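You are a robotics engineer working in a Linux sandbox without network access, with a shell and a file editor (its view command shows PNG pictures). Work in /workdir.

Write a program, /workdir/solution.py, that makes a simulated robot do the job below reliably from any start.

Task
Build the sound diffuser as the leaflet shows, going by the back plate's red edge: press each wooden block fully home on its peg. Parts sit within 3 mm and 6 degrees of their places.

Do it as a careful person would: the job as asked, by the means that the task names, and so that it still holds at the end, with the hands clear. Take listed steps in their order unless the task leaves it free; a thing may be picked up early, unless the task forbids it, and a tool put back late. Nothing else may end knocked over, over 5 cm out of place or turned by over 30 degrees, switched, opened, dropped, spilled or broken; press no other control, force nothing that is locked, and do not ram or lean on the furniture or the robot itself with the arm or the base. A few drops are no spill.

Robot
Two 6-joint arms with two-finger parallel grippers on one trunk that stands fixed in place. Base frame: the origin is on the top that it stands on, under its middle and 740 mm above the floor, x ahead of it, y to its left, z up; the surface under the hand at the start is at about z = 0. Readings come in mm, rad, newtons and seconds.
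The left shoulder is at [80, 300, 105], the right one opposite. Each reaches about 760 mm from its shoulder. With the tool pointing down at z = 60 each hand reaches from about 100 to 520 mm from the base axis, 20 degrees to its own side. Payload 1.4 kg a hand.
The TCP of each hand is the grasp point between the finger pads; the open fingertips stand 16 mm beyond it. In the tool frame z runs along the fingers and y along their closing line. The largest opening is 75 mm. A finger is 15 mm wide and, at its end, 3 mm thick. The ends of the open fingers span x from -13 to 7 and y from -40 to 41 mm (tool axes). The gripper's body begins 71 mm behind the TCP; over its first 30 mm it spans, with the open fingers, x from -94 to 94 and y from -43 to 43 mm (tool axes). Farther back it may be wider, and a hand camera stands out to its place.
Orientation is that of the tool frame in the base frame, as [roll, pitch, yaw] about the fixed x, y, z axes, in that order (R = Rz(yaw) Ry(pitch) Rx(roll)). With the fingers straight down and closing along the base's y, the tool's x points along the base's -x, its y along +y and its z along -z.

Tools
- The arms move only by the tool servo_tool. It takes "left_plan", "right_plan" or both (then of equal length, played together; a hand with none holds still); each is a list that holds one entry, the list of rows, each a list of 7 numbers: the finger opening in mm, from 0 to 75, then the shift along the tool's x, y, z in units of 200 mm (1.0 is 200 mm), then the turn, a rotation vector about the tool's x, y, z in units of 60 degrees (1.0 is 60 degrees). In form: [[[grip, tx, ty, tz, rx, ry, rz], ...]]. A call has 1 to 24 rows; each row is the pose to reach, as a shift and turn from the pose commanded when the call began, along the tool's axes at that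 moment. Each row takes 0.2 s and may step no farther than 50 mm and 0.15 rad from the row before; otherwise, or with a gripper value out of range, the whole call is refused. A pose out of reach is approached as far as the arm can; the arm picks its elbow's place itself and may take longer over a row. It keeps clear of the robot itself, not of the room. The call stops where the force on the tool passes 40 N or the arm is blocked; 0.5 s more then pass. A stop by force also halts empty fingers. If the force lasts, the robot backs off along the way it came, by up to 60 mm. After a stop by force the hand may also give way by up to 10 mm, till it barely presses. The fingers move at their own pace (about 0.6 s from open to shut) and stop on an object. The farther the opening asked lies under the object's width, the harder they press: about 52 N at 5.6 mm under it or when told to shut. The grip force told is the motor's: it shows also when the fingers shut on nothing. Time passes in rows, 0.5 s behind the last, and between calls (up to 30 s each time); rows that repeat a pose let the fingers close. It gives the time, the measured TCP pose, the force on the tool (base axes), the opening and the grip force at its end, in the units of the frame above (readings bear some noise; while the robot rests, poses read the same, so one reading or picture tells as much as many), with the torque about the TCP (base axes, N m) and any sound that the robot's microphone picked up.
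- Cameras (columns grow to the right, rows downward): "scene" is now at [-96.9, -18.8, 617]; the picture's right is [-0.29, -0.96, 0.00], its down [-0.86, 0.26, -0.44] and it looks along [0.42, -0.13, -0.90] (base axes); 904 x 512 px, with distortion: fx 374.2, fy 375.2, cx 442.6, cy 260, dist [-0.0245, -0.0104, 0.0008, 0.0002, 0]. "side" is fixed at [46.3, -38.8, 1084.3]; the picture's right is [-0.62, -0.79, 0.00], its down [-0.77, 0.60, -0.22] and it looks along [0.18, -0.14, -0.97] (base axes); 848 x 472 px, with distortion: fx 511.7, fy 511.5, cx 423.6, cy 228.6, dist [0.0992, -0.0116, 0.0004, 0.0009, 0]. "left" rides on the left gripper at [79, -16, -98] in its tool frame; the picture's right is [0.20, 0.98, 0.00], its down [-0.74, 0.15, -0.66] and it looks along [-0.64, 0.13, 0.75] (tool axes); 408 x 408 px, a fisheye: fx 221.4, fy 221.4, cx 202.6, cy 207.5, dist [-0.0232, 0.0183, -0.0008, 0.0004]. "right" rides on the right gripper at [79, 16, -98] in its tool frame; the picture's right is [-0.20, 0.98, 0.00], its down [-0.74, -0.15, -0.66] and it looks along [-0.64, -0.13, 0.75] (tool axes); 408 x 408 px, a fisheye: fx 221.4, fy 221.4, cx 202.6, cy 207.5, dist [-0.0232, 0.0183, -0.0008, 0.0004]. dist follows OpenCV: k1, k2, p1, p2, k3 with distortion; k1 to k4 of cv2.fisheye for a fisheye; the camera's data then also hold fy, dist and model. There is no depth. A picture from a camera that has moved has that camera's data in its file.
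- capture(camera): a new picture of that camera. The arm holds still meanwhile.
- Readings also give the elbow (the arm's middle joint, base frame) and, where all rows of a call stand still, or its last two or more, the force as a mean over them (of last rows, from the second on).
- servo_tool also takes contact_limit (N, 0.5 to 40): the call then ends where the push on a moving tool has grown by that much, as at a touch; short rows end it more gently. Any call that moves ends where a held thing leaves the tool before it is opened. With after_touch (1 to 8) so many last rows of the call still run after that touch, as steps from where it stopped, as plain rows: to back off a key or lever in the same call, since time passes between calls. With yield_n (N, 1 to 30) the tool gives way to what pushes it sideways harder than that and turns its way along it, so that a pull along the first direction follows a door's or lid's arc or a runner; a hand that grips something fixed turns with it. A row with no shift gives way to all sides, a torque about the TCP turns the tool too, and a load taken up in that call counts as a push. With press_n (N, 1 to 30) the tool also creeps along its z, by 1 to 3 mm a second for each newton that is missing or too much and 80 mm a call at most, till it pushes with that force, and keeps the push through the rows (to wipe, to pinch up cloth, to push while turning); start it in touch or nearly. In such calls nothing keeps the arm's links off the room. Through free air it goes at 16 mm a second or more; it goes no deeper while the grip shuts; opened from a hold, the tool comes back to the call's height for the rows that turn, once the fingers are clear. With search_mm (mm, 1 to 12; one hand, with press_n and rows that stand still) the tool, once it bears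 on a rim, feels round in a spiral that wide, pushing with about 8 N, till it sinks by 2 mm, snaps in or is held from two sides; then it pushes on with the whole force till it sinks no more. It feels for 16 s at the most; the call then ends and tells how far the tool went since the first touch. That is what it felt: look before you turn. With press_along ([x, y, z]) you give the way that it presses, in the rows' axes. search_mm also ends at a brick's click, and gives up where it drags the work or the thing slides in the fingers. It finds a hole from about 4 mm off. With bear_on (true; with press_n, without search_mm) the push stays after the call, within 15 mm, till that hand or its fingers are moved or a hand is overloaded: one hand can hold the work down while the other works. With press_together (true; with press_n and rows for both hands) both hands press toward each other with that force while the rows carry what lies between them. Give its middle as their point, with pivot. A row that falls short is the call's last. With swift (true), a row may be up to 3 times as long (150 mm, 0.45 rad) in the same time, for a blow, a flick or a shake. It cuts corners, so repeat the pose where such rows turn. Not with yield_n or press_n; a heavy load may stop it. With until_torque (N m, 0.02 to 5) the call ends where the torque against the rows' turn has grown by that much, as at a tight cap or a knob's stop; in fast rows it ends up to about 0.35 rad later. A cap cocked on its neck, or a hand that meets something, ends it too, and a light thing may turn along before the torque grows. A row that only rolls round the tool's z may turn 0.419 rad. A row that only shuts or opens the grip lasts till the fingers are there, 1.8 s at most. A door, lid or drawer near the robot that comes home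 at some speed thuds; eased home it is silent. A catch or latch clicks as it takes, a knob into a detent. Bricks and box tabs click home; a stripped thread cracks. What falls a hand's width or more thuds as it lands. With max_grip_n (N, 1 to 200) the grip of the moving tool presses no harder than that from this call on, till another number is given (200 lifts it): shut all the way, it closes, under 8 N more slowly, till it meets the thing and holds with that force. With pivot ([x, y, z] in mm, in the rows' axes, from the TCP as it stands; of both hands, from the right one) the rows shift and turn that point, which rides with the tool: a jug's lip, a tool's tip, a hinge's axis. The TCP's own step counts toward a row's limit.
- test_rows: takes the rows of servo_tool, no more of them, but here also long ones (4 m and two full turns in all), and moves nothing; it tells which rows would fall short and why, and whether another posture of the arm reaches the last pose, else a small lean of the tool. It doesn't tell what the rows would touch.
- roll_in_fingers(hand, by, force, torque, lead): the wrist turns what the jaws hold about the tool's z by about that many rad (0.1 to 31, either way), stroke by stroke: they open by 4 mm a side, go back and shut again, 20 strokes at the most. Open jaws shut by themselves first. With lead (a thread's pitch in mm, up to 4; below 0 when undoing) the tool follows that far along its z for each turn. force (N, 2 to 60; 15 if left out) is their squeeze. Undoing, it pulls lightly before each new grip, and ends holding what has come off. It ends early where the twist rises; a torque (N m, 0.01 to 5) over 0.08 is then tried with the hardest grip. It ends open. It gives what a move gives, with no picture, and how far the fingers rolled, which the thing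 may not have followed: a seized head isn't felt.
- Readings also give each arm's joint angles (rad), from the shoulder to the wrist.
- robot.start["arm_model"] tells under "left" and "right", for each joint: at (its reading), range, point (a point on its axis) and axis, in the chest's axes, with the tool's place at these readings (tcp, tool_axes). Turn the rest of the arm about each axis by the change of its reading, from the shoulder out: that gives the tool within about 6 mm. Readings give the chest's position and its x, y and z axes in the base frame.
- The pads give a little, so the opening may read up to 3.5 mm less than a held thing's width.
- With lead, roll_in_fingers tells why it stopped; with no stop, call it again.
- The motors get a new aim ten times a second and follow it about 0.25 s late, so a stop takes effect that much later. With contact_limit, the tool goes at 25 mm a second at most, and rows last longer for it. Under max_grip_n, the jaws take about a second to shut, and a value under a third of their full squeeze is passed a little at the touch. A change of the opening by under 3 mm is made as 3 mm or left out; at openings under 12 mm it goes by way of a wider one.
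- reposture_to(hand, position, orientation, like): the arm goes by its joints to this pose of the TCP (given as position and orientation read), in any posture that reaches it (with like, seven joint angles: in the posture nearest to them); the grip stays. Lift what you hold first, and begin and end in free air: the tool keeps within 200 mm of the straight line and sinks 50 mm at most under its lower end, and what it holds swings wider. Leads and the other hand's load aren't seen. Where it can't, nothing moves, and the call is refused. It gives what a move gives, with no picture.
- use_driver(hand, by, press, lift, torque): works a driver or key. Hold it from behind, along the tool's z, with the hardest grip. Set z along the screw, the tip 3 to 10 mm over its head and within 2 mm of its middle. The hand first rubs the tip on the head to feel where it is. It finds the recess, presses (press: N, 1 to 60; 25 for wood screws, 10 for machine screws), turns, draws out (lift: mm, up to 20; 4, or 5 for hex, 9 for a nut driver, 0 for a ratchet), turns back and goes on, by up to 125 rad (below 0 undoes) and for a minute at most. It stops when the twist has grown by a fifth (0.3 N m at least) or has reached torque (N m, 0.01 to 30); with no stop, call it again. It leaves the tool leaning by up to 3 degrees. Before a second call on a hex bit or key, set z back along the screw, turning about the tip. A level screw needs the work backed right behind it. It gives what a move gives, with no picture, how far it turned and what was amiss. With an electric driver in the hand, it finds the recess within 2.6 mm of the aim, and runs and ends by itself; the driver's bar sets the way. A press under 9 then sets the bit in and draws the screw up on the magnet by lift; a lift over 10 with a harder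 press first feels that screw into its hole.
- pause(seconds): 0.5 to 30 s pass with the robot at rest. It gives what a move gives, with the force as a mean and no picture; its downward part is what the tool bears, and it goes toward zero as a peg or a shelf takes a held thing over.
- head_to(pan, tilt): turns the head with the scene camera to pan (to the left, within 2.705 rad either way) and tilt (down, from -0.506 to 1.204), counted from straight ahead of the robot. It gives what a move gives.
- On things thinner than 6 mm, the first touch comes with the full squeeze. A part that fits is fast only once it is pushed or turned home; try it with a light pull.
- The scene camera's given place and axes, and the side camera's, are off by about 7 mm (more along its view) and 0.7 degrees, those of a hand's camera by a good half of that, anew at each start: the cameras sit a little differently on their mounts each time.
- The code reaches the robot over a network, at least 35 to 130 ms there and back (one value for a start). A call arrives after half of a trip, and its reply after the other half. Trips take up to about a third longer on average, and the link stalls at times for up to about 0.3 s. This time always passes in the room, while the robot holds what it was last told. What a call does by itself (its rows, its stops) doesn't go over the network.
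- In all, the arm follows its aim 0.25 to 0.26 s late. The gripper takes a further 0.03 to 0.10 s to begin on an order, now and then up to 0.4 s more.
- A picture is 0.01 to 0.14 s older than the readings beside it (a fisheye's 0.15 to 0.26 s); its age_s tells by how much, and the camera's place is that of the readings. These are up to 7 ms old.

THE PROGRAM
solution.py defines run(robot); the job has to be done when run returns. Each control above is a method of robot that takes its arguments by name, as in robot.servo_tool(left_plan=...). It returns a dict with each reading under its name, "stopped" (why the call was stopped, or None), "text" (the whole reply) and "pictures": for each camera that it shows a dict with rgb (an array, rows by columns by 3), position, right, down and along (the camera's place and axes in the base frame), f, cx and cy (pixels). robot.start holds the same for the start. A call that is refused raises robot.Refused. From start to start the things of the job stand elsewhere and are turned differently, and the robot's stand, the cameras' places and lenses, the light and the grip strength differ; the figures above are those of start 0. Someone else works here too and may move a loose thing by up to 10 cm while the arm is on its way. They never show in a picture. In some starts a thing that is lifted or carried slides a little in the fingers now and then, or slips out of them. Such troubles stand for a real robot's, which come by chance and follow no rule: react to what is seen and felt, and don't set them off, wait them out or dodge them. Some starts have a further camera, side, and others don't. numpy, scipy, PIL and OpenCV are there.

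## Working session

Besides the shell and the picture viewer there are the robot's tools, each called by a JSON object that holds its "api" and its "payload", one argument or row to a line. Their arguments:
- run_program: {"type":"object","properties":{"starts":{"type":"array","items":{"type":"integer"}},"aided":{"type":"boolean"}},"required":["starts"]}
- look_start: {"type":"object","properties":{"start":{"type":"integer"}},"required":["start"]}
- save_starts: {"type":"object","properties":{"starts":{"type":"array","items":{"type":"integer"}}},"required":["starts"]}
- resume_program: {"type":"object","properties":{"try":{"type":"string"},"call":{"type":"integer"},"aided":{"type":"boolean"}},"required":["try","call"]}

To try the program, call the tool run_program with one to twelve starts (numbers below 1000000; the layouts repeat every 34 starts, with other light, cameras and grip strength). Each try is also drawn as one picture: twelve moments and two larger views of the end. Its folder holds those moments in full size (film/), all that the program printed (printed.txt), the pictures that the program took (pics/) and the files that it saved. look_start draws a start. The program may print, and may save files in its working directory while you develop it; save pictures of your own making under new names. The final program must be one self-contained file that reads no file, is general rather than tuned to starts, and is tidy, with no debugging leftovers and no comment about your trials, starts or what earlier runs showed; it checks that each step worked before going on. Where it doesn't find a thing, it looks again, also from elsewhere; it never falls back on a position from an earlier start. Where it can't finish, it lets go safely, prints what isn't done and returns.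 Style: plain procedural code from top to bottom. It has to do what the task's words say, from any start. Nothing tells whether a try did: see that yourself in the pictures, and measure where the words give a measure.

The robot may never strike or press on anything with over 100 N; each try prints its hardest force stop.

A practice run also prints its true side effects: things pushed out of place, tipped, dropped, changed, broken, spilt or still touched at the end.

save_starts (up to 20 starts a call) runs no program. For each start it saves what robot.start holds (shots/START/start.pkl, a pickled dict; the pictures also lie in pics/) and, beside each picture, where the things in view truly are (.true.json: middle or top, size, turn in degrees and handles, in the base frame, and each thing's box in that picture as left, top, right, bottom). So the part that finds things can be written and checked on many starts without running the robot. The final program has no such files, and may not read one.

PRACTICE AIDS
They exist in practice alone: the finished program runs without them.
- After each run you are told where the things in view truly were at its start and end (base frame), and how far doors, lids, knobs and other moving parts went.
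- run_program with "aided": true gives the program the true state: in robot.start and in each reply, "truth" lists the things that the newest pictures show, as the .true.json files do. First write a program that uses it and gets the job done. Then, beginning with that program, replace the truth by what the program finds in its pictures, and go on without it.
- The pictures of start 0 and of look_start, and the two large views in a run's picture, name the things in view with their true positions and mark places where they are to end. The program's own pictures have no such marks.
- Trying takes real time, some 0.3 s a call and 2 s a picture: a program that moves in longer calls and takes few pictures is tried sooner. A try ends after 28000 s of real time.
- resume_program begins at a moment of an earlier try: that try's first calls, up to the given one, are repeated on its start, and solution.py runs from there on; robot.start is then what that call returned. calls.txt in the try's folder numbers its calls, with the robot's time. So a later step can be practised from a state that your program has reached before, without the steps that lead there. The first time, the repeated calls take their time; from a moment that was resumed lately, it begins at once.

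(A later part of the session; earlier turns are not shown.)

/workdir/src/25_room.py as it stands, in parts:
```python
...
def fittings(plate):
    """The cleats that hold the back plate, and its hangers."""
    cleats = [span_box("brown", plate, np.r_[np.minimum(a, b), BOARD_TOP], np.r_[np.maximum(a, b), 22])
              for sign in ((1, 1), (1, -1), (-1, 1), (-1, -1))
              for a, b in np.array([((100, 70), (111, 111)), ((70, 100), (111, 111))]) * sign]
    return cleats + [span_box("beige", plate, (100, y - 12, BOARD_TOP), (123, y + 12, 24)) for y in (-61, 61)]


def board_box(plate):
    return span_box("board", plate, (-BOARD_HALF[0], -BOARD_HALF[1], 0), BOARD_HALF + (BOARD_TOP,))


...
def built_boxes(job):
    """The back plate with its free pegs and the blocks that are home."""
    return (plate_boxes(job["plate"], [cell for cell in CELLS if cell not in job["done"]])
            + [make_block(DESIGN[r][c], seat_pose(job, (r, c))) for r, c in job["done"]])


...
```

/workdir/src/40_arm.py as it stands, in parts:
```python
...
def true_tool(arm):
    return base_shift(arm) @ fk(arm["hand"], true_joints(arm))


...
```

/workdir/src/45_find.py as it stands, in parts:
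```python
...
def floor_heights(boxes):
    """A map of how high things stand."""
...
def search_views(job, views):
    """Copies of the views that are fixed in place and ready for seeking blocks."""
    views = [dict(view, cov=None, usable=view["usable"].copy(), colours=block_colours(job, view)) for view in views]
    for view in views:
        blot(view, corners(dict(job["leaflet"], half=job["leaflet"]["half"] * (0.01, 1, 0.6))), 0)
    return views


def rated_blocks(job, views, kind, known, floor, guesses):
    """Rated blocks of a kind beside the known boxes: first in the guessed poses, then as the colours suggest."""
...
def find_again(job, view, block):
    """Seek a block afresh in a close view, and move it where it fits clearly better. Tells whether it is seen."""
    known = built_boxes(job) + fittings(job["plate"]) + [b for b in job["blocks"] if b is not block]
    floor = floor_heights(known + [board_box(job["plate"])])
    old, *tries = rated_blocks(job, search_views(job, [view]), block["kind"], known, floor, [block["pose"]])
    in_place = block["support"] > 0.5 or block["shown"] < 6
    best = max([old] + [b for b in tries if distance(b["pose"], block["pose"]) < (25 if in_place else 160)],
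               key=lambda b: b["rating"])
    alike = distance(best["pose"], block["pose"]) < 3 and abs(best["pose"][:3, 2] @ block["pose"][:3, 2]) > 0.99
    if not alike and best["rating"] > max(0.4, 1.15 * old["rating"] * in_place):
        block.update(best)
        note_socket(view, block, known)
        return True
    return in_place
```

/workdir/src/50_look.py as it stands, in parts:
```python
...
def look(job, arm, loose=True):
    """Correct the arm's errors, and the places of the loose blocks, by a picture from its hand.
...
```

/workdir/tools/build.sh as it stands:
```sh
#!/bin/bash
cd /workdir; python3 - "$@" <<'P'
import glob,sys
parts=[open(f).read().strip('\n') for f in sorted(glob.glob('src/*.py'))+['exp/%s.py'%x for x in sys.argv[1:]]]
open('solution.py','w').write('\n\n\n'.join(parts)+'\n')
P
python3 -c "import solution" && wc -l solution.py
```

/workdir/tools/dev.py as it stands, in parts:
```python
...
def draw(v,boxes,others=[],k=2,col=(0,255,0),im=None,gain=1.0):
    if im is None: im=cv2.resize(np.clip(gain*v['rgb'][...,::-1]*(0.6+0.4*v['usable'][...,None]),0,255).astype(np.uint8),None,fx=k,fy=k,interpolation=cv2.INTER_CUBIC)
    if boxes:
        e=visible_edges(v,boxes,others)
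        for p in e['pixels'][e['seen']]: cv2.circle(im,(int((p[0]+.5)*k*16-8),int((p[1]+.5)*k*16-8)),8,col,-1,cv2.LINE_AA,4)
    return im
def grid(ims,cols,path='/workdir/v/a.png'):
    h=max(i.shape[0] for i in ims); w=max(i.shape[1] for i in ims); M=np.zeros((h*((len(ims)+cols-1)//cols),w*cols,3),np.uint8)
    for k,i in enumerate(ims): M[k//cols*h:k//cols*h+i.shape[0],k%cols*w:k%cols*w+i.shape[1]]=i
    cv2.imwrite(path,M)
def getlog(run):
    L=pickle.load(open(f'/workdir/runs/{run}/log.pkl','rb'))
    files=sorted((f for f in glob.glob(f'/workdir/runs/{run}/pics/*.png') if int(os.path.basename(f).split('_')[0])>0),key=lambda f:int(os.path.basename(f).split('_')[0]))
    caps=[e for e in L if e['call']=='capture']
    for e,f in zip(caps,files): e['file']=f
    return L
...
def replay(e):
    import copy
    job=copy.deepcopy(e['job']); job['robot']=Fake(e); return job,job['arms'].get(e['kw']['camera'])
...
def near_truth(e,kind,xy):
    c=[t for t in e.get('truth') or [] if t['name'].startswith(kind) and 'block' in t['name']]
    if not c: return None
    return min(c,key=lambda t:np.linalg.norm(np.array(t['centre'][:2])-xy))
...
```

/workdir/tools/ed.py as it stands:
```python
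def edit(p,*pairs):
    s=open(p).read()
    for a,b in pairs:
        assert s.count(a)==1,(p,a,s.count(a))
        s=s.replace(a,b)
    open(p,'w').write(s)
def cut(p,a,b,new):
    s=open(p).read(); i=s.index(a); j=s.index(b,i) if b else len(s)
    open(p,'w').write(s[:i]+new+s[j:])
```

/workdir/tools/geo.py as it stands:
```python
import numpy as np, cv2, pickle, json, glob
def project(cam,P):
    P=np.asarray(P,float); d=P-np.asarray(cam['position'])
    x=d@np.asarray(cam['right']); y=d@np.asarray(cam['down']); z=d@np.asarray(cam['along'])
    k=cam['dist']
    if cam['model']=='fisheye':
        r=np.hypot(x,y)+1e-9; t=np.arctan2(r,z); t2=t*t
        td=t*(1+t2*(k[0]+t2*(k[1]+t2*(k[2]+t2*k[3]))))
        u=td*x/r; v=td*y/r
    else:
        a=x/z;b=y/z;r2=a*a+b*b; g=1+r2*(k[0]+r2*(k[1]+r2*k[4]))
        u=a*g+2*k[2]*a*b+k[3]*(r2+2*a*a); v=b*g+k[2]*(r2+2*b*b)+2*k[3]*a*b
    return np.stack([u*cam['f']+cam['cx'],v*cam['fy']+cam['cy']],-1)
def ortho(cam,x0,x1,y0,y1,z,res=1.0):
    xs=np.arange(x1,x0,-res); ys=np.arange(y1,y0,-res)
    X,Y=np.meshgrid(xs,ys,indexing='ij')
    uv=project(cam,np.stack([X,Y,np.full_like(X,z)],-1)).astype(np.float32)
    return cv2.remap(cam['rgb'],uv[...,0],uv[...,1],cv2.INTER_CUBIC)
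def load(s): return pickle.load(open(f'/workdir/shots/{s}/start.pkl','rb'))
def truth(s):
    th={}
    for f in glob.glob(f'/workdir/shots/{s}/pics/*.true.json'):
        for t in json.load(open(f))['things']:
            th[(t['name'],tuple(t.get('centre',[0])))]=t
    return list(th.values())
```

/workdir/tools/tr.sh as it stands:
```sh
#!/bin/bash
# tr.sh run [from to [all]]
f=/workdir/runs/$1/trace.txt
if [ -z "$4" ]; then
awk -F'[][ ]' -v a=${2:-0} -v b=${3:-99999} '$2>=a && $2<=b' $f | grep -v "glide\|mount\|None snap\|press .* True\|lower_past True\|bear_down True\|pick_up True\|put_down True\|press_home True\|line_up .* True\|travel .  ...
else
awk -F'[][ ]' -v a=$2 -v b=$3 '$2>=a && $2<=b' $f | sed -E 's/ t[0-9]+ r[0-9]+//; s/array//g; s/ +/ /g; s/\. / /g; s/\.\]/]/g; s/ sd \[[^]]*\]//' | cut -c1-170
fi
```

```bash
cd /workdir && cat > /tmp/a.py <<'E'
import sys; sys.path.insert(0,'tools')
from dev import *
np.set_printoptions(precision=1)
L=getlog('012_start3'); ims=[]
for i in (246,360):
    e=L[i]; job,arm=replay(e); v=look(job,arm); tool=true_tool(arm); b=min(job['blocks'],key=lambda b:np.linalg.norm(b['pose'][:2,3]-tool[:2,3]))
    known = built_boxes(job) + fittings(job["plate"]) + [x for x in job["blocks"] if x is not b]
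    floor = floor_heights(known + [board_box(job["plate"])])
    R=rated_blocks(job, search_views(job, [v]), b["kind"], known, floor, [b["pose"]])
    for r in R: print(i,r['pose'][:3,3],r['pose'][:3,2],'%.2f %.2f %.0f'%(r['rating'],r['support'],r['shown']))
    im=draw(v,[b],known,k=1.6); im=draw(v,[max(R,key=lambda r:r['rating'])],known,k=1.6,col=(0,0,255),im=im); ims.append(im)
grid(ims,2)
E
OMP_NUM_THREADS=1 python3 /tmp/a.py
```

```text
246 [194.9  85.   37. ] [-0. -0.  1.] -0.01 0.03 56
246 [225.6  77.1  32.8] [ 1. -0. -0.] 0.13 0.44 47
246 [225.4  69.3  37. ] [-0.  0.  1.] 0.11 0.41 52
246 [224.2  77.4  32.8] [-0.1  1.   0. ] 0.09 0.29 56
246 [222.9  56.2  32.6] [1. 0. 0.] 0.07 0.37 31
246 [225.7  72.6  32.8] [0.2 1.  0. ] 0.07 0.29 42
360 [269.9  79.2  49.1] [0. 0. 1.] 0.80 0.85 60
360 [269.9  79.2  49.1] [0. 0. 1.] 0.80 0.86 60
360 [268.   96.2  33.1] [-0.1  1.   0. ] 0.47 0.47 62
360 [272.   99.1  32.6] [-0.  1. -0.] 0.34 0.33 66
360 [267.1  95.4  49.5] [0. 0. 1.] 0.26 0.38 66
360 [267.3 108.7  32.8] [-0.6  0.8 -0. ] 0.15 0.17 90
```

View /workdir/v/a.png

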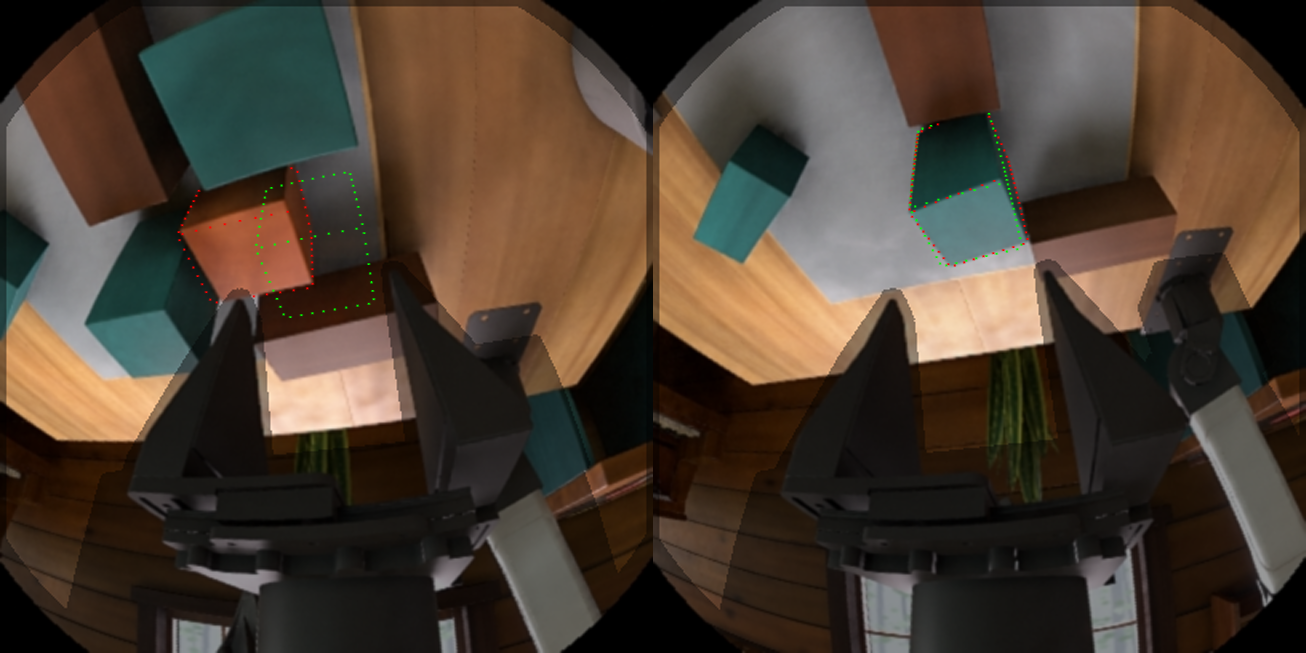

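```bash
cd /workdir && python3 - <<'E'
import sys; sys.path.insert(0,'tools')
from ed import *
edit('src/45_find.py',('''    in_place = block["support"] > 0.5 or''','''    if old["support"] > block["support"] + 0.15:
        block.update(pose=old["pose"], support=old["support"])
    in_place = block["support"] > 0.5 or'''))
E
tools/build.sh spy trace
```

```text
1934 solution.py
```

{"api": "run_program", "payload": {
  "starts": [1,11,25,5,15,3],
  "aided": true
}}

```text
start 1: the program ran to its end; ended at 1118 s after 891 calls; force stops 0; side effects: none; picture: runs/013_start1/film.png
truly, at the start (base frame, mm): orange diffuser block middle [369.0, -395.0, 37.0], turned -99.0 degrees; brown diffuser block middle [282.0, 48.0, 33.0], turned 177.0 degrees; beige diffuser block middle [269.0, -329.0, 25.0], turned -88.0 degrees; teal diffuser block middle [180.0, 10.0, 33.0], turned 113.0 degrees; teal diffuser block middle [258.0, 131.0, 33.0], turned -27.0 degrees; beige diffuser block middle [197.0, -327.0, 25.0], turned -92.0 degrees; brown diffuser block middle [232.0, -423.0, 33.0], turned 147.0 degrees; orange diffuser block middle [179.0, 76.0, 37.0], turned 150.0 degrees; brown diffuser block middle [330.0, -486.0, 33.0], turned 2.0 degrees; orange diffuser block middle [193.0, -487.0, 37.0], turned -89.0 degrees; beige diffuser block middle [372.0, 19.0, 25.0], turned 62.0 degrees; beige diffuser block middle [425.0, -325.0, 25.0], turned 93.0 degrees; teal diffuser block middle [417.0, 142.0, 33.0], turned 58.0 degrees; brown diffuser block middle [195.0, 169.0, 62.0], turned -88.0 degrees; teal diffuser block middle [146.0, -407.0, 29.0], turned 180.0 degrees; diffuser leaflet middle [577.0, -228.0, 133.0], turned -91.0 degrees
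truly, at the end (base frame, mm): orange diffuser block middle [318.0, -184.0, 55.0], turned 0.0 degrees; brown diffuser block middle [318.0, -94.0, 80.0], turned 0.0 degrees; beige diffuser block middle [318.0, -229.0, 43.0], turned 1.0 degrees; teal diffuser block middle [363.0, -229.0, 68.0], turned 89.0 degrees; teal diffuser block middle [273.0, -94.0, 68.0], turned -90.0 degrees; beige diffuser block middle [228.0, -184.0, 43.0], turned 0.0 degrees; brown diffuser block middle [273.0, -184.0, 80.0], turned 90.0 degrees; orange diffuser block middle [228.0, -94.0, 55.0], turned 180.0 degrees; brown diffuser block middle [228.0, -139.0, 80.0], turned 90.0 degrees; orange diffuser block middle [273.0, -229.0, 55.0], turned 1.0 degrees; beige diffuser block middle [273.0, -139.0, 43.0], turned 90.0 degrees; beige diffuser block middle [363.0, -94.0, 43.0], turned 90.0 degrees; teal diffuser block middle [363.0, -139.0, 68.0], turned -179.0 degrees; brown diffuser block middle [363.0, -184.0, 80.0], turned 179.0 degrees; teal diffuser block middle [228.0, -229.0, 68.0], turned -90.0 degrees; orange t-shirt middle [306.0, -685.0, 36.0], its own corners (two of the hem, then the upper outer ends) [[310.0, -764.0, 5.0], [302.0, -692.0, 5.0], [404.0, -636.0, 5.0], [229.0, -740.0, 5.0]], the middle of its top edge [329.0, -601.0, 9.0], 20% lying open

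start 11: the program ran to its end; ended at 1231 s after 959 calls; force stops 0; side effects: none; picture: runs/013_start11/film.png
truly, at the start (base frame, mm): orange diffuser block middle [370.0, -307.0, 37.0], turned 132.0 degrees; brown diffuser block middle [269.0, 108.0, 62.0], turned -87.0 degrees; beige diffuser block middle [269.0, -229.0, 25.0], turned -88.0 degrees; teal diffuser block middle [171.0, 74.0, 33.0], turned -180.0 degrees; teal diffuser block middle [240.0, 197.0, 33.0], turned -12.0 degrees; beige diffuser block middle [154.0, -240.0, 23.0], turned 49.0 degrees; brown diffuser block middle [256.0, -298.0, 33.0], turned 150.0 degrees; orange diffuser block middle [161.0, 171.0, 37.0], turned 179.0 degrees; brown diffuser block middle [262.0, -380.0, 33.0], turned -62.0 degrees; orange diffuser block middle [193.0, -387.0, 37.0], turned -89.0 degrees; beige diffuser block middle [428.0, 88.0, 25.0], turned 163.0 degrees; beige diffuser block middle [345.0, -208.0, 25.0], turned 178.0 degrees; teal diffuser block middle [385.0, 172.0, 33.0], turned 169.0 degrees; brown diffuser block middle [178.0, 257.0, 33.0], turned 109.0 degrees; teal diffuser block middle [150.0, -320.0, 31.0], turned -180.0 degrees; diffuser back plate middle [306.0, -60.0, 27.0], turned -90.0 degrees
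truly, at the end (base frame, mm): orange diffuser block middle [317.0, -83.0, 55.0], turned 179.0 degrees; brown diffuser block middle [362.0, -83.0, 80.0], turned 0.0 degrees; beige diffuser block middle [272.0, -38.0, 43.0], turned -89.0 degrees; teal diffuser block middle [272.0, 7.0, 68.0], turned 90.0 degrees; teal diffuser block middle [362.0, -128.0, 68.0], turned 180.0 degrees; beige diffuser block middle [227.0, -83.0, 43.0], turned -179.0 degrees; brown diffuser block middle [317.0, 7.0, 80.0], turned -90.0 degrees; orange diffuser block middle [272.0, -128.0, 55.0], turned 91.0 degrees; brown diffuser block middle [227.0, -38.0, 80.0], turned 90.0 degrees; orange diffuser block middle [227.0, 7.0, 55.0], turned 90.0 degrees; beige diffuser block middle [362.0, 7.0, 43.0], turned -90.0 degrees; beige diffuser block middle [317.0, -128.0, 43.0], turned 91.0 degrees; teal diffuser block middle [362.0, -38.0, 68.0], turned 0.0 degrees; brown diffuser block middle [272.0, -83.0, 80.0], turned -90.0 degrees; teal diffuser block middle [227.0, -128.0, 68.0], turned 91.0 degrees; orange t-shirt middle [306.0, -585.0, 36.0], its own corners (two of the hem, then the upper outer ends) [[310.0, -664.0, 5.0], [302.0, -592.0, 5.0], [404.0, -536.0, 5.0], [229.0, -640.0, 5.0]], the middle of its top edge [329.0, -501.0, 9.0], 20% lying open

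start 25: the program ran to its end; ended at 918 s after 754 calls; force stops 0; side effects: none; picture: runs/013_start25/film.png
truly, at the start (base frame, mm): orange diffuser block middle [371.0, -439.0, 37.0], turned 72.0 degrees; brown diffuser block middle [249.0, -6.0, 33.0], turned -76.0 degrees; beige diffuser block middle [274.0, -304.0, 25.0], turned 11.0 degrees; teal diffuser block middle [119.0, -99.0, 21.0], turned 170.0 degrees; teal diffuser block middle [271.0, 88.0, 50.0], turned -92.0 degrees; beige diffuser block middle [180.0, -323.0, 25.0], turned 99.0 degrees; brown diffuser block middle [270.0, -407.0, 62.0], turned -94.0 degrees; orange diffuser block middle [195.0, 89.0, 37.0], turned -89.0 degrees; brown diffuser block middle [271.0, -489.0, 62.0], turned -89.0 degrees; orange diffuser block middle [123.0, -491.0, 21.0], turned 24.0 degrees; beige diffuser block middle [371.0, -1.0, 25.0], turned 127.0 degrees; beige diffuser block middle [366.0, -328.0, 25.0], turned -127.0 degrees; teal diffuser block middle [376.0, 73.0, 33.0], turned 119.0 degrees; brown diffuser block middle [190.0, 154.0, 33.0], turned -104.0 degrees; teal diffuser block middle [193.0, -409.0, 50.0], turned -91.0 degrees; orange t-shirt middle [306.0, -685.0, 36.0], its own corners (two of the hem, then the upper outer ends) [[310.0, -764.0, 5.0], [302.0, -692.0, 5.0], [404.0, -636.0, 5.0], [229.0, -740.0, 5.0]], the middle of its top edge [329.0, -601.0, 9.0], 20% lying open
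truly, at the end (base frame, mm): orange diffuser block middle [318.0, -183.0, 55.0], turned -90.0 degrees; brown diffuser block middle [228.0, -138.0, 80.0], turned 90.0 degrees; beige diffuser block middle [318.0, -228.0, 43.0], turned 91.0 degrees; teal diffuser block middle [228.0, -228.0, 68.0], turned -89.0 degrees; teal diffuser block middle [363.0, -138.0, 68.0], turned 180.0 degrees; beige diffuser block middle [228.0, -183.0, 43.0], turned -180.0 degrees; brown diffuser block middle [363.0, -183.0, 80.0], turned -90.0 degrees; orange diffuser block middle [273.0, -228.0, 55.0], turned -179.0 degrees; brown diffuser block middle [318.0, -93.0, 80.0], turned -89.0 degrees; orange diffuser block middle [228.0, -93.0, 55.0], turned 91.0 degrees; beige diffuser block middle [273.0, -138.0, 43.0], turned 90.0 degrees; beige diffuser block middle [363.0, -93.0, 43.0], turned -90.0 degrees; teal diffuser block middle [273.0, -93.0, 68.0], turned 0.0 degrees; brown diffuser block middle [273.0, -183.0, 80.0], turned 90.0 degrees; teal diffuser block middle [363.0, -228.0, 68.0], turned -90.0 degrees; orange t-shirt middle [306.0, -685.0, 36.0], its own corners (two of the hem, then the upper outer ends) [[310.0, -764.0, 5.0], [302.0, -692.0, 5.0], [404.0, -636.0, 5.0], [229.0, -740.0, 5.0]], the middle of its top edge [329.0, -601.0, 9.0], 20% lying open

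start 5: the program ran to its end; ended at 805 s after 671 calls; force stops 0; side effects: none; picture: runs/013_start5/film.png
truly, at the start (base frame, mm): orange diffuser block middle [396.0, -442.0, 37.0], turned 14.0 degrees; brown diffuser block middle [269.0, 8.0, 62.0], turned -87.0 degrees; beige diffuser block middle [269.0, -329.0, 25.0], turned -88.0 degrees; teal diffuser block middle [197.0, 7.0, 50.0], turned -86.0 degrees; teal diffuser block middle [279.0, 139.0, 33.0], turned 163.0 degrees; beige diffuser block middle [167.0, -303.0, 25.0], turned 72.0 degrees; brown diffuser block middle [270.0, -407.0, 62.0], turned -94.0 degrees; orange diffuser block middle [194.0, 74.0, 37.0], turned 1.0 degrees; brown diffuser block middle [278.0, -469.0, 33.0], turned -179.0 degrees; orange diffuser block middle [193.0, -487.0, 37.0], turned -89.0 degrees; beige diffuser block middle [345.0, 9.0, 25.0], turned -91.0 degrees; beige diffuser block middle [421.0, -328.0, 25.0], turned -54.0 degrees; teal diffuser block middle [418.0, 85.0, 33.0], turned -56.0 degrees; brown diffuser block middle [195.0, 169.0, 62.0], turned -88.0 degrees; teal diffuser block middle [193.0, -409.0, 50.0], turned -91.0 degrees; orange t-shirt middle [306.0, -685.0, 36.0], its own corners (two of the hem, then the upper outer ends) [[310.0, -764.0, 5.0], [302.0, -692.0, 5.0], [404.0, -636.0, 5.0], [229.0, -740.0, 5.0]], the middle of its top edge [329.0, -601.0, 9.0], 20% lying open
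truly, at the end (base frame, mm): orange diffuser block middle [273.0, -228.0, 55.0], turned 90.0 degrees; brown diffuser block middle [318.0, -93.0, 80.0], turned 180.0 degrees; beige diffuser block middle [318.0, -228.0, 43.0], turned 90.0 degrees; teal diffuser block middle [363.0, -138.0, 68.0], turned -90.0 degrees; teal diffuser block middle [228.0, -228.0, 68.0], turned 90.0 degrees; beige diffuser block middle [273.0, -138.0, 43.0], turned 1.0 degrees; brown diffuser block middle [363.0, -183.0, 80.0], turned -90.0 degrees; orange diffuser block middle [318.0, -183.0, 55.0], turned 0.0 degrees; brown diffuser block middle [228.0, -138.0, 80.0], turned -90.0 degrees; orange diffuser block middle [228.0, -93.0, 55.0], turned 0.0 degrees; beige diffuser block middle [228.0, -183.0, 43.0], turned 1.0 degrees; beige diffuser block middle [363.0, -93.0, 43.0], turned -90.0 degrees; teal diffuser block middle [273.0, -93.0, 68.0], turned 0.0 degrees; brown diffuser block middle [273.0, -183.0, 80.0], turned -180.0 degrees; teal diffuser block middle [363.0, -228.0, 68.0], turned -90.0 degrees; orange t-shirt middle [306.0, -685.0, 36.0], its own corners (two of the hem, then the upper outer ends) [[310.0, -764.0, 5.0], [302.0, -692.0, 5.0], [404.0, -636.0, 5.0], [229.0, -740.0, 5.0]], the middle of its top edge [329.0, -601.0, 9.0], 20% lying open

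start 15: the program ran to its end; ended at 838 s after 675 calls; force stops 0; side effects: none; picture: runs/013_start15/film.png
truly, at the start (base frame, mm): orange diffuser block middle [320.0, -403.0, 37.0], turned 138.0 degrees; brown diffuser block middle [270.0, -18.0, 33.0], turned -3.0 degrees; beige diffuser block middle [269.0, -329.0, 25.0], turned -88.0 degrees; teal diffuser block middle [174.0, 14.0, 33.0], turned 169.0 degrees; teal diffuser block middle [271.0, 88.0, 50.0], turned -92.0 degrees; beige diffuser block middle [197.0, -327.0, 25.0], turned -92.0 degrees; brown diffuser block middle [249.0, -440.0, 33.0], turned -154.0 degrees; orange diffuser block middle [199.0, 105.0, 37.0], turned -102.0 degrees; brown diffuser block middle [271.0, -489.0, 62.0], turned -89.0 degrees; orange diffuser block middle [111.0, -490.0, 21.0], turned 111.0 degrees; beige diffuser block middle [402.0, -17.0, 25.0], turned 95.0 degrees; beige diffuser block middle [345.0, -329.0, 25.0], turned -91.0 degrees; teal diffuser block middle [389.0, 154.0, 33.0], turned -74.0 degrees; brown diffuser block middle [195.0, 169.0, 62.0], turned -88.0 degrees; teal diffuser block middle [190.0, -401.0, 33.0], turned -88.0 degrees; orange t-shirt middle [306.0, -685.0, 36.0], its own corners (two of the hem, then the upper outer ends) [[310.0, -764.0, 5.0], [302.0, -692.0, 5.0], [404.0, -636.0, 5.0], [229.0, -740.0, 5.0]], the middle of its top edge [329.0, -601.0, 9.0], 20% lying open
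truly, at the end (base frame, mm): orange diffuser block middle [317.0, -183.0, 55.0], turned -179.0 degrees; brown diffuser block middle [227.0, -138.0, 80.0], turned -179.0 degrees; beige diffuser block middle [317.0, -228.0, 43.0], turned 1.0 degrees; teal diffuser block middle [362.0, -228.0, 68.0], turned 90.0 degrees; teal diffuser block middle [362.0, -138.0, 68.0], turned -180.0 degrees; beige diffuser block middle [227.0, -183.0, 43.0], turned -90.0 degrees; brown diffuser block middle [272.0, -183.0, 80.0], turned 90.0 degrees; orange diffuser block middle [272.0, -228.0, 55.0], turned -179.0 degrees; brown diffuser block middle [317.0, -93.0, 80.0], turned 1.0 degrees; orange diffuser block middle [227.0, -93.0, 55.0], turned 0.0 degrees; beige diffuser block middle [272.0, -138.0, 43.0], turned 1.0 degrees; beige diffuser block middle [362.0, -93.0, 43.0], turned -89.0 degrees; teal diffuser block middle [272.0, -93.0, 68.0], turned 91.0 degrees; brown diffuser block middle [362.0, -183.0, 80.0], turned 180.0 degrees; teal diffuser block middle [227.0, -228.0, 68.0], turned 0.0 degrees; orange t-shirt middle [306.0, -685.0, 36.0], its own corners (two of the hem, then the upper outer ends) [[310.0, -764.0, 5.0], [302.0, -692.0, 5.0], [404.0, -636.0, 5.0], [229.0, -740.0, 5.0]], the middle of its top edge [329.0, -601.0, 9.0], 20% lying open

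start 3: the program ran to its end; ended at 552 s after 238 calls; force stops 0; side effects: none; picture: runs/013_start3/film.png
truly, at the start (base frame, mm): orange diffuser block middle [374.0, -426.0, 37.0], turned 28.0 degrees; brown diffuser block middle [265.0, -8.0, 33.0], turned 94.0 degrees; beige diffuser block middle [269.0, -329.0, 25.0], turned -88.0 degrees; teal diffuser block middle [197.0, 7.0, 50.0], turned -86.0 degrees; teal diffuser block middle [271.0, 88.0, 50.0], turned -92.0 degrees; beige diffuser block middle [150.0, -272.0, 21.0], turned 101.0 degrees; brown diffuser block middle [259.0, -404.0, 33.0], turned -104.0 degrees; orange diffuser block middle [195.0, 89.0, 37.0], turned -89.0 degrees; brown diffuser block middle [287.0, -482.0, 33.0], turned -4.0 degrees; orange diffuser block middle [193.0, -487.0, 37.0], turned -89.0 degrees; beige diffuser block middle [404.0, -9.0, 25.0], turned -2.0 degrees; beige diffuser block middle [390.0, -314.0, 25.0], turned -8.0 degrees; teal diffuser block middle [404.0, 56.0, 33.0], turned -106.0 degrees; brown diffuser block middle [188.0, 150.0, 33.0], turned -175.0 degrees; teal diffuser block middle [193.0, -409.0, 50.0], turned -91.0 degrees; diffuser leaflet middle [553.0, -226.0, 133.0], turned -88.0 degrees
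truly, at the end (base frame, mm): 
Not done: no block in (row, column) [(0, 1), (0, 2), (0, 3), (1, 0), (1, 2), (2, 0), (2, 2), (2, 3), (3, 0), (3, 1), (3, 2), (3, 3)]
```

```bash
cd /workdir; tools/tr.sh 013_start3 | cut -c1-150 | tail -n +5 | head -70
```

```text
[96] PLAN (3, 2) beige [ 151 -274 21] z [-0.4 0 0.9] sock 3.7 right cost 5.8 SKEW [ 7 0 0 -24] lean 7 -> (([ 351., -344., 24]), ([0., 0., 1])) lean 20
[108] ! servo_tool ['follow', 'travel', 'come_over', 'put_down'] None None right hand out of reach, approached as far as the arm can: row 3 (row 3: th
[110] travel r False [ 357 -334 111] off [-204.2 46.9 -43.1 2.4 -18.8 -61.3]
[110] avoid False
[110] put_down False
[112] ! servo_tool ['follow', 'follow', 'travel', 'come_over'] stopped in row 1 (right hand): the held thing left the tool; the commanded pose is now 
[113] travel r False [ 351 -330 88] off [-202.8 42 21.7 9.9 -21.1 -90.3]
[113] avoid False
[113] put_down False
[128] survey 4
[128] PLAN (3, 2) None
[140] survey 4
[140] PLAN (3, 2) None
[151] survey 4
[151] PLAN (3, 2) None
[173] survey 7
[173] PLAN (3, 2) None
[183] survey 4
[183] PLAN (3, 2) None
[193] survey 4
[193] PLAN (3, 2) None
[206] survey 4
[206] PLAN (3, 2) None
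[222] survey 5
[222] PLAN (3, 2) None
[236] survey 4
[238] END [(0, 0), (1, 3), (2, 1)]
```

```bash
cd /workdir && cat > tools/odd.sh <<'E'
#!/bin/bash
# only the unusual events of runs
for r in "$@"; do f=/workdir/runs/$r/trace.txt; echo "== $r plans $(grep -c PLAN $f) surveys $(grep -c ' survey' $f) retries $(grep -c RETRY $f) inspect $(grep -c inspect_ends $f) press35 $(grep -c 'press 35' $f) $(tail -1 $f | cut -d']' -f1)"
grep -B1000000 END $f | awk '/PLAN/{p=$0; if(/SKEW|None/){print; p=""}; next} /False|FAILED|again|no room|tamp|leant|stopped|out of reach|thud/{if(p!=""){print p; p=""}; print}' | grep -v "avoid False" | sed -E 's/ t[0-9]+ r[0-9]+//; s/array//g; s/ +/ /g; s/\. / /g; s/\.\]/]/g; s/right hand out of reach, approached as far as the arm can//' | cut -c1-165
done
E
chmod +x tools/odd.sh; tools/odd.sh 013_start1 013_start11 013_start25 013_start5 013_start15
```

```text
== 013_start1 plans 32 surveys 1 retries 7 inspect 2 press35 0 [891 t1118 r1689
[23] PLAN (0, 0) beige [ 435 -326 26] z [-0 0 1] sock 2.0 right cost 0.7 lean 10 -> (0, 0) lean 10
[57] ! servo_tool ['set_grip', 'press_home', 'carry_out', 'fill_cell'] None None : row 1 (row 1: the arm can't take that pose from this posture; short by 0.0 mm and 
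[60] PLAN (1, 3) beige [ 280 -330 25] z [-0 0 1] sock 4.0 right cost 0.4 lean 10 -> (1, 3) lean 10
[82] ! servo_tool ['set_grip', 'press_home', 'carry_out', 'fill_cell'] None None : row 1 (row 1: the arm can't take that pose from this posture; short by 0.0 mm and 
[85] PLAN (2, 1) beige [383 17 25] z [-0 0 1] sock 3.2 right cost 0.5 lean 11 -> (2, 1) lean 10
[105] ! servo_tool ['set_grip', 'press_home', 'carry_out', 'fill_cell'] None None : row 1 (row 1: the arm can't take that pose from this posture; short by 0.0 mm and
[108] PLAN (3, 2) beige [ 208 -329 25] z [ 0 -0 1] sock 7.0 right cost 0.6 lean 10 -> (3, 2) lean 10
[131] ! servo_tool ['set_grip', 'press_home', 'carry_out', 'fill_cell'] None None : row 1 (row 1: the arm can't take that pose from this posture; short by 0.0 mm and
[201] PLAN (3, 0) orange [190 74 37] z [-0 -0 1] sock 3.4 right cost 0.2 lean 10 -> (3, 0) lean 10
[224] ! servo_tool ['set_grip', 'press_home', 'carry_out', 'fill_cell'] None None : row 1 (row 1: the arm can't take that pose from this posture; short by 0.0 mm and
[677] PLAN (2, 2) brown [ 244 -425 33] z [-0.8 0.6 -0 ] sock 4.6 right cost 2.0 lean 30 -> (([ 211., -462., 62]), ([0., 0., 1])) lean 60
[678] PLAN (2, 2) brown [ 244 -425 33] z [-0.8 0.6 -0 ] sock 4.6 right cost 2.2 lean 40 -> (([ 211., -462., 62]), ([0., 0., 1])) lean 50
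[679] PLAN (2, 2) brown [ 244 -425 33] z [-0.8 0.6 -0 ] sock 4.6 right cost 2.7 lean 50 -> (([ 351., -322., 62]), ([0., 0., 1])) lean 40
[681] ! servo_tool ['follow', 'travel', 'come_over', 'pick_up'] None None : row 12 (row 12: the arm would meet the robot's body; short by 5.0 mm and 0.035 rad)
[793] PLAN (3, 1) brown [ 341 -488 33] z [ 1 0 -0] sock 18.3 right cost 2.9 lean 0 -> (([ 361., -402., 33]), ([-0.5, -0.9, 0 ])) lean 0
[808] look r FAILED sup 0.38/3 held [0.2 0 7.2] 0.90
[810] look r FAILED sup 0.00/3 held [0.1 0 7.3] 0.83
[815] PLAN (3, 1) brown [ 360 -405 33] z [-0.5 -0.9 0 ] sock 26.1 right cost 1.9 lean 40 -> (([ 271., -452., 62]), ([0., 0., 1])) lean 50
[830] look r FAILED sup 0.00/3 held [0.7 0.6 4.5] 0.66
[832] look r FAILED sup 0.00/3 held [-0.2 -0.3 5 ] 0.75
== 013_start11 plans 32 surveys 2 retries 10 inspect 3 press35 1 [959 t1230 r1819
[99] PLAN (3, 2) beige [ 164 -241 23] z [-0.4 -0 0.9] sock 5.1 left cost 3.0 lean 37 -> (([341., 268., 24]), ([0., 0., 1])) lean 50
[106] PLAN (3, 2) beige [ 164 -241 23] z [-0.4 -0 0.9] sock 5.1 right cost 4.5 SKEW [ 0 0 0 -24] lean 16 -> (([ 271., -222., 24]), ([0., 0., 1])) lean 20
[160] PLAN (1, 2) orange [ 382 -309 37] z [-0 0 1] sock 10.3 right cost 0.4 lean 20 -> (1, 2) lean 20
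[203] bear_down False
[214] ! servo_tool ['press_with', 'bear_down', 'tamp', 'press_home'] None snap
[218] tamp True
[514] PLAN (3, 3) teal [ 160 -322 30] z [ 0.3 -0.9 0.1] sock 1.8 right cost 6.1 SKEW [ 0 -10 0 8] lean 29 -> (([211., 148., 50]), ([0., 0., 1])) lean 60
[520] ! servo_tool ['follow', 'glide', 'pick_up', 'carry_out'] None None : row 6 (row 6: the arm would meet the robot's body; short by 4.0 mm and 0.017 rad)
[525] ! servo_tool ['follow', 'glide', 'rise', 'go_up'] None None : row 1 (row 1: the arm would meet the robot's body; short by 27.0 mm and 0.017 rad)
[528] no room
[528] put_down False
[528] ! servo_tool ['follow', 'glide', 'rise', 'go_up'] None None : row 1 (row 1: the arm would meet the robot's body; short by 24.0 mm and 0.035 rad)
[767] PLAN (2, 2) brown [186 258 33] z [-0 1 -0] sock 2.6 left cost 2.8 lean 0 -> (([271., 158., 33]), ([-0.9, -0.5, 0 ])) lean 0
[785] look l FAILED sup 0.17/3 held [40.7 -1 7 ] 0.94
== 013_start25 plans 24 surveys 2 retries 10 inspect 2 press35 0 [754 t918 r1383
[61] PLAN (2, 1) beige [376 -3 24] z [-0 0 1] sock 2.0 right cost 0.5 lean 20 -> (2, 1) lean 20
[103] lower_past False
[103] press_home False
[592] PLAN (2, 2) brown [194 155 32] z [ 0.8 -0.5 -0 ] sock 9.6 right cost 1.7 lean 40 -> (([ 385., -452., 62]), ([0., 0., 1])) lean 50
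[608] look r FAILED sup 0.00/3 held [-1 -0 6.4] 0.77
[610] look r FAILED sup 0.00/3 held [-1.1 -0 6.4] 0.80
[684] PLAN (3, 1) brown [ 297 -403 33] z [-0.9 -0.5 0 ] sock 11.5 right cost 1.8 lean 50 -> (([ 325., -452., 62]), ([0., 0., 1])) lean 40
[699] look r FAILED sup 0.00/3 held [-26.5 0.1 36.1] 0.88
[701] look r FAILED sup 0.00/3 held [-26.4 0.2 36 ] 0.89
== 013_start5 plans 21 surveys 1 retries 2 inspect 0 press35 0 [671 t805 r1235
== 013_start15 plans 24 surveys 1 retries 2 inspect 1 press35 0 [675 t838 r1270
[527] PLAN (2, 2) brown [ 257 -440 33] z [-0.9 -0.5 0 ] sock 6.0 right cost 1.5 lean 40 -> (([ 269., -450., 62]), ([0., 0., 1])) lean 50
[542] look r FAILED sup 0.00/3 held [ 0.6 -0.1 7 ] 0.78
[544] look r FAILED sup 0.00/3 held [0.6 0.1 6.9] 0.76
[585] PLAN (3, 1) brown [281 -18 33] z [ 1 -0.1 0 ] sock 3.3 right cost 4.3 SKEW [ 0 0 0 -8] lean 20 -> (([239., 110., 33]), ([0., 1., 0])) lean 20
[599] look r FAILED sup 0.00/3 held [-35.1 0.1 19.4] 0.62
[601] look r FAILED sup 0.00/3 held [-35 0.2 19.3] 0.64
```

```bash
cd /workdir && tools/tr.sh 013_start3 96 130 all | cut -c1-230; grep "out of reach" runs/013_start3/trace.txt runs/013_start1/trace.txt | cut -c100-330 | head -5; cat > /tmp/a.py <<'E'
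import sys; sys.path.insert(0,'tools')
from dev import *
np.set_printoptions(precision=1)
L=getlog('013_start3')
for i in range(96,116):
    e=L[i]; t=near_truth(e,'beige',np.array([150,-280]))
    print(i,e['call'],e['stack'][1:4],e.get('right_position'),e.get('right_width'),e.get('right_contact_force'),t and (t['centre'],t['yaw'],t['tilt']))
for i in (128,236):
    print([(b['kind'],b['pose'][:3,3].round().tolist(),round(b['rating'],2)) for b in L[i+1]['job']['blocks'] if b['kind']=='beige'],[t['centre'] for t in L[i]['truth'] if 'beige' in t['name']])
E
OMP_NUM_THREADS=1 python3 /tmp/a.py
```

```text
[96] glide True off [ 0 -0.6 -0.4 -0 0.4 -0.3] push [-0 -1 -0.9 0.3 0.1 0.4] F [-1 -0 -2]
[96] press_home True
[96] PLAN (3, 2) beige [ 151 -274 21] z [-0.4 0 0.9] sock 3.7 right cost 5.8 SKEW [ 7 0 0 -24] lean 7 -> (([ 351., -344., 24]), ([0., 0., 1])) lean 20
[99] travel r True [ 148 -272 121] off [-0.6 0.4 2.1 0.2 -0.6 -0.1]
[101] look r miss [ 2.9 1.5 -0.5 0.5 0 -0.2] sup 0.86/1 
[102] glide True off [-1 -0.8 -2.1 -0.1 0.6 0.7] push [ 0.3 0.4 0.7 -0.6 -0.6 0 ] F [0 0 3]
[103] look r miss [ 0.3 0.6 0.4 -0.1 0.2 -0.2] sup 0.78/1 
[104] glide True off [ 0.4 -0.5 0.1 0.2 -0.7 0.1] push [-0.4 0 0.6 -0.6 0.5 -0.4] F [2 3 2]
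[105] ! servo_tool ['follow', 'glide', 'rise', 'go_up'] None None right hand out of reach, approached as far as the arm can: row 1 (row 1: the arm would meet the robot's 
[107] glide True off [-10.5 -3.4 -47.1 -0.5 2 -0.1] push [ 0.1 0.1 0.1 -0.7 0 0.1] F [-1 1 0]
[108] mount [-0.4] [ 1.4 1.9 -1 -0.5 -0.4 0.1]
[108] pick_up True
[108] ! servo_tool ['follow', 'travel', 'come_over', 'put_down'] None None right hand out of reach, approached as far as the arm can: row 3 (row 3: the arm would meet the
[110] travel r False [ 357 -334 111] off [-204.2 46.9 -43.1 2.4 -18.8 -61.3]
[110] avoid False
[110] put_down False
[111] glide True off [ 1.4 1.3 -0.7 0.2 -0.9 -0.2] push [-0.3 -0.3 -1.3 2.1 0 -0 ] F [ 0 -0 -1]
[112] ! servo_tool ['follow', 'follow', 'travel', 'come_over'] stopped in row 1 (right hand): the held thing left the tool; the commanded pose is now the measured one Non
[113] travel r False [ 351 -330 88] off [-202.8 42 21.7 9.9 -21.1 -90.3]
[113] avoid False
[113] put_down False
[115] glide True off [-0.3 -0 -2.1 0 -0.1 -0.1] push [-0 0.8 -1.6 1.8 0 -0.1] F [-1 -2 -2]
[115] let_go None
[116] glide True off [-2.8 -1.1 -0.1 -0.4 1.1 -0.2] push [ 0.1 0.5 -1.7 1 0.1 -0.2] F [-2 0 -3]
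[118] travel r True [ 76 -570 200] off [ 0.6 -1.1 0.5 -0.5 -0 0.1]
[119] found 8 in 1 least 0.73
[120] travel l True [291 135 246] off [ 3.3 2.8 -3.1 0.8 0.4 0.5]
[121] look l miss [-1 0.1 5.4 -0.9 0.2 0.7] sup 0.85/1 
[121] found 11 in 2 least 0.49
[122] travel l True [309 388 200] off [ 1.8 2.2 3 0.7 -0.4 0.4]
[124] travel r True [ 210 -527 201] off [-1.2 0 1.3 -0.1 0 -0 ]
[125] look r miss [-1.8 1.5 0.4 0.3 -0.5 0 ] sup 0.83/1 
[125] found 12 in 3 least 0.60
[127] travel r True [ 278 -436 173] off [-0.2 -0.1 0.3 -0.2 -0.2 -0.1]
[128] look r miss [-0.6 -1.1 1.3 -0.1 -0.5 -0 ] sup 0.89/1 
[128] found 12 in 4 least 0.85
[128] survey 4
[128] PLAN (3, 2) None
[129] travel r True [ 75 -570 200] off [-1.2 0.4 -0.7 0.1 0.2 -0.1]
[130] found 8 in 1 least 0.71
 None right hand out of reach, approached as far as the arm can: row 1 (row 1: the arm would meet the robot's body; short by 5.0 mm and 0.0 rad)
wn'] None None right hand out of reach, approached as far as the arm can: row 3 (row 3: the arm would meet the robot's body; short by 18.0 mm and 0.105 rad)
ill_cell'] None None right hand out of reach, approached as far as the arm can: row 1 (row 1: the arm can't take that pose from this posture; short by 0.0 mm and 0.052 rad)
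ill_cell'] None None right hand out of reach, approached as far as the arm can: row 1 (row 1: the arm can't take that pose from this posture; short by 0.0 mm and 0.052 rad)
fill_cell'] None None right hand out of reach, approached as far as the arm can: row 1 (row 1: the arm can't take that pose from this posture; short by 0.0 mm and 0.07 rad)
96 servo_tool ['follow', 'glide', 'press_home'] [272.4, -144.5, 107.4] 53.1 [-0.7, -0.4, -2.4] ([150.0, -272.0, 21.0], 100.0, 24)
97 test_rows ['within_reach', 'pick_up', 'carry_out'] None None None ([150.0, -272.0, 21.0], 100.0, 24)
98 test_rows ['within_reach', 'pick_up', 'carry_out'] None None None ([150.0, -272.0, 21.0], 100.0, 24)
99 servo_tool ['follow', 'travel', 'come_over'] [151.1, -270.9, 120.2] 60.0 [1.2, 3.4, 2.1] ([150.0, -272.0, 21.0], 100.0, 24)
100 test_rows ['come_over', 'pick_up', 'carry_out'] None None None ([150.0, -272.0, 21.0], 100.0, 24)
101 capture ['look', 'pick_up', 'carry_out'] None None None ([150.0, -272.0, 21.0], 100.0, 24)
102 servo_tool ['follow', 'glide', 'pick_up'] [150.2, -273.0, 66.5] 60.0 [0.5, 0.5, 3.1] ([150.0, -272.0, 21.0], 100.0, 24)
103 capture ['look', 'pick_up', 'carry_out'] None None None ([150.0, -272.0, 21.0], 100.0, 24)
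104 servo_tool ['follow', 'glide', 'pick_up'] [150.7, -275.5, 40.2] 60.0 [2.3, 2.6, 2.1] ([150.0, -272.0, 21.0], 100.0, 24)
105 servo_tool ['set_grip', 'pick_up', 'carry_out'] [150.7, -275.4, 40.1] 41.4 [0.6, 0.3, 2.7] ([141.0, -271.0, 20.0], 78.0, 22)
106 servo_tool ['follow', 'glide', 'rise'] [143.0, -277.8, 52.3] 41.4 [0.3, 1.3, -1.9] ([133.0, -273.0, 32.0], 78.0, 21)
107 reposture_to ['play', 'follow', 'glide'] [140.5, -278.8, 53.2] 41.4 [-0.9, 1.2, 0.0] ([130.0, -274.0, 33.0], 78.0, 20)
108 capture ['pick_up', 'carry_out', 'fill_cell'] None None None ([130.0, -274.0, 33.0], 78.0, 20)
109 servo_tool ['follow', 'travel', 'come_over'] [153.1, -288.1, 66.9] 41.4 [-3.7, 0.7, -3.2] ([143.0, -285.0, 46.0], 88.0, 18)
110 reposture_to ['play', 'follow', 'travel'] [153.2, -288.3, 66.9] 41.4 [0.0, -0.5, -0.4] ([143.0, -285.0, 47.0], 88.0, 18)
111 servo_tool ['follow', 'glide', 'rise'] [154.1, -287.4, 106.4] 42.3 [0.2, -0.4, -0.8] ([148.0, -286.0, 72.0], 88.0, 40)
112 capture ['let_go', 'carry_out', 'fill_cell'] None None None ([150.0, -287.0, 60.0], 89.0, 55)
113 servo_tool ['follow', 'follow', 'travel'] [149.4, -289.2, 109.0] 0.0 [0.6, 0.0, 0.1] None
114 servo_tool ['set_grip', 'let_go', 'carry_out'] [149.3, -289.1, 108.9] 59.6 [1.4, 0.1, 0.3] None
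115 servo_tool ['follow', 'glide', 'rise'] [148.4, -289.3, 125.1] 59.6 [-1.4, -1.7, -2.4] None
[('beige', [119.0, -293.0, 13.0], np.float64(0.85))] []
[('beige', [119.0, -295.0, 13.0], np.float64(0.93))] []
```

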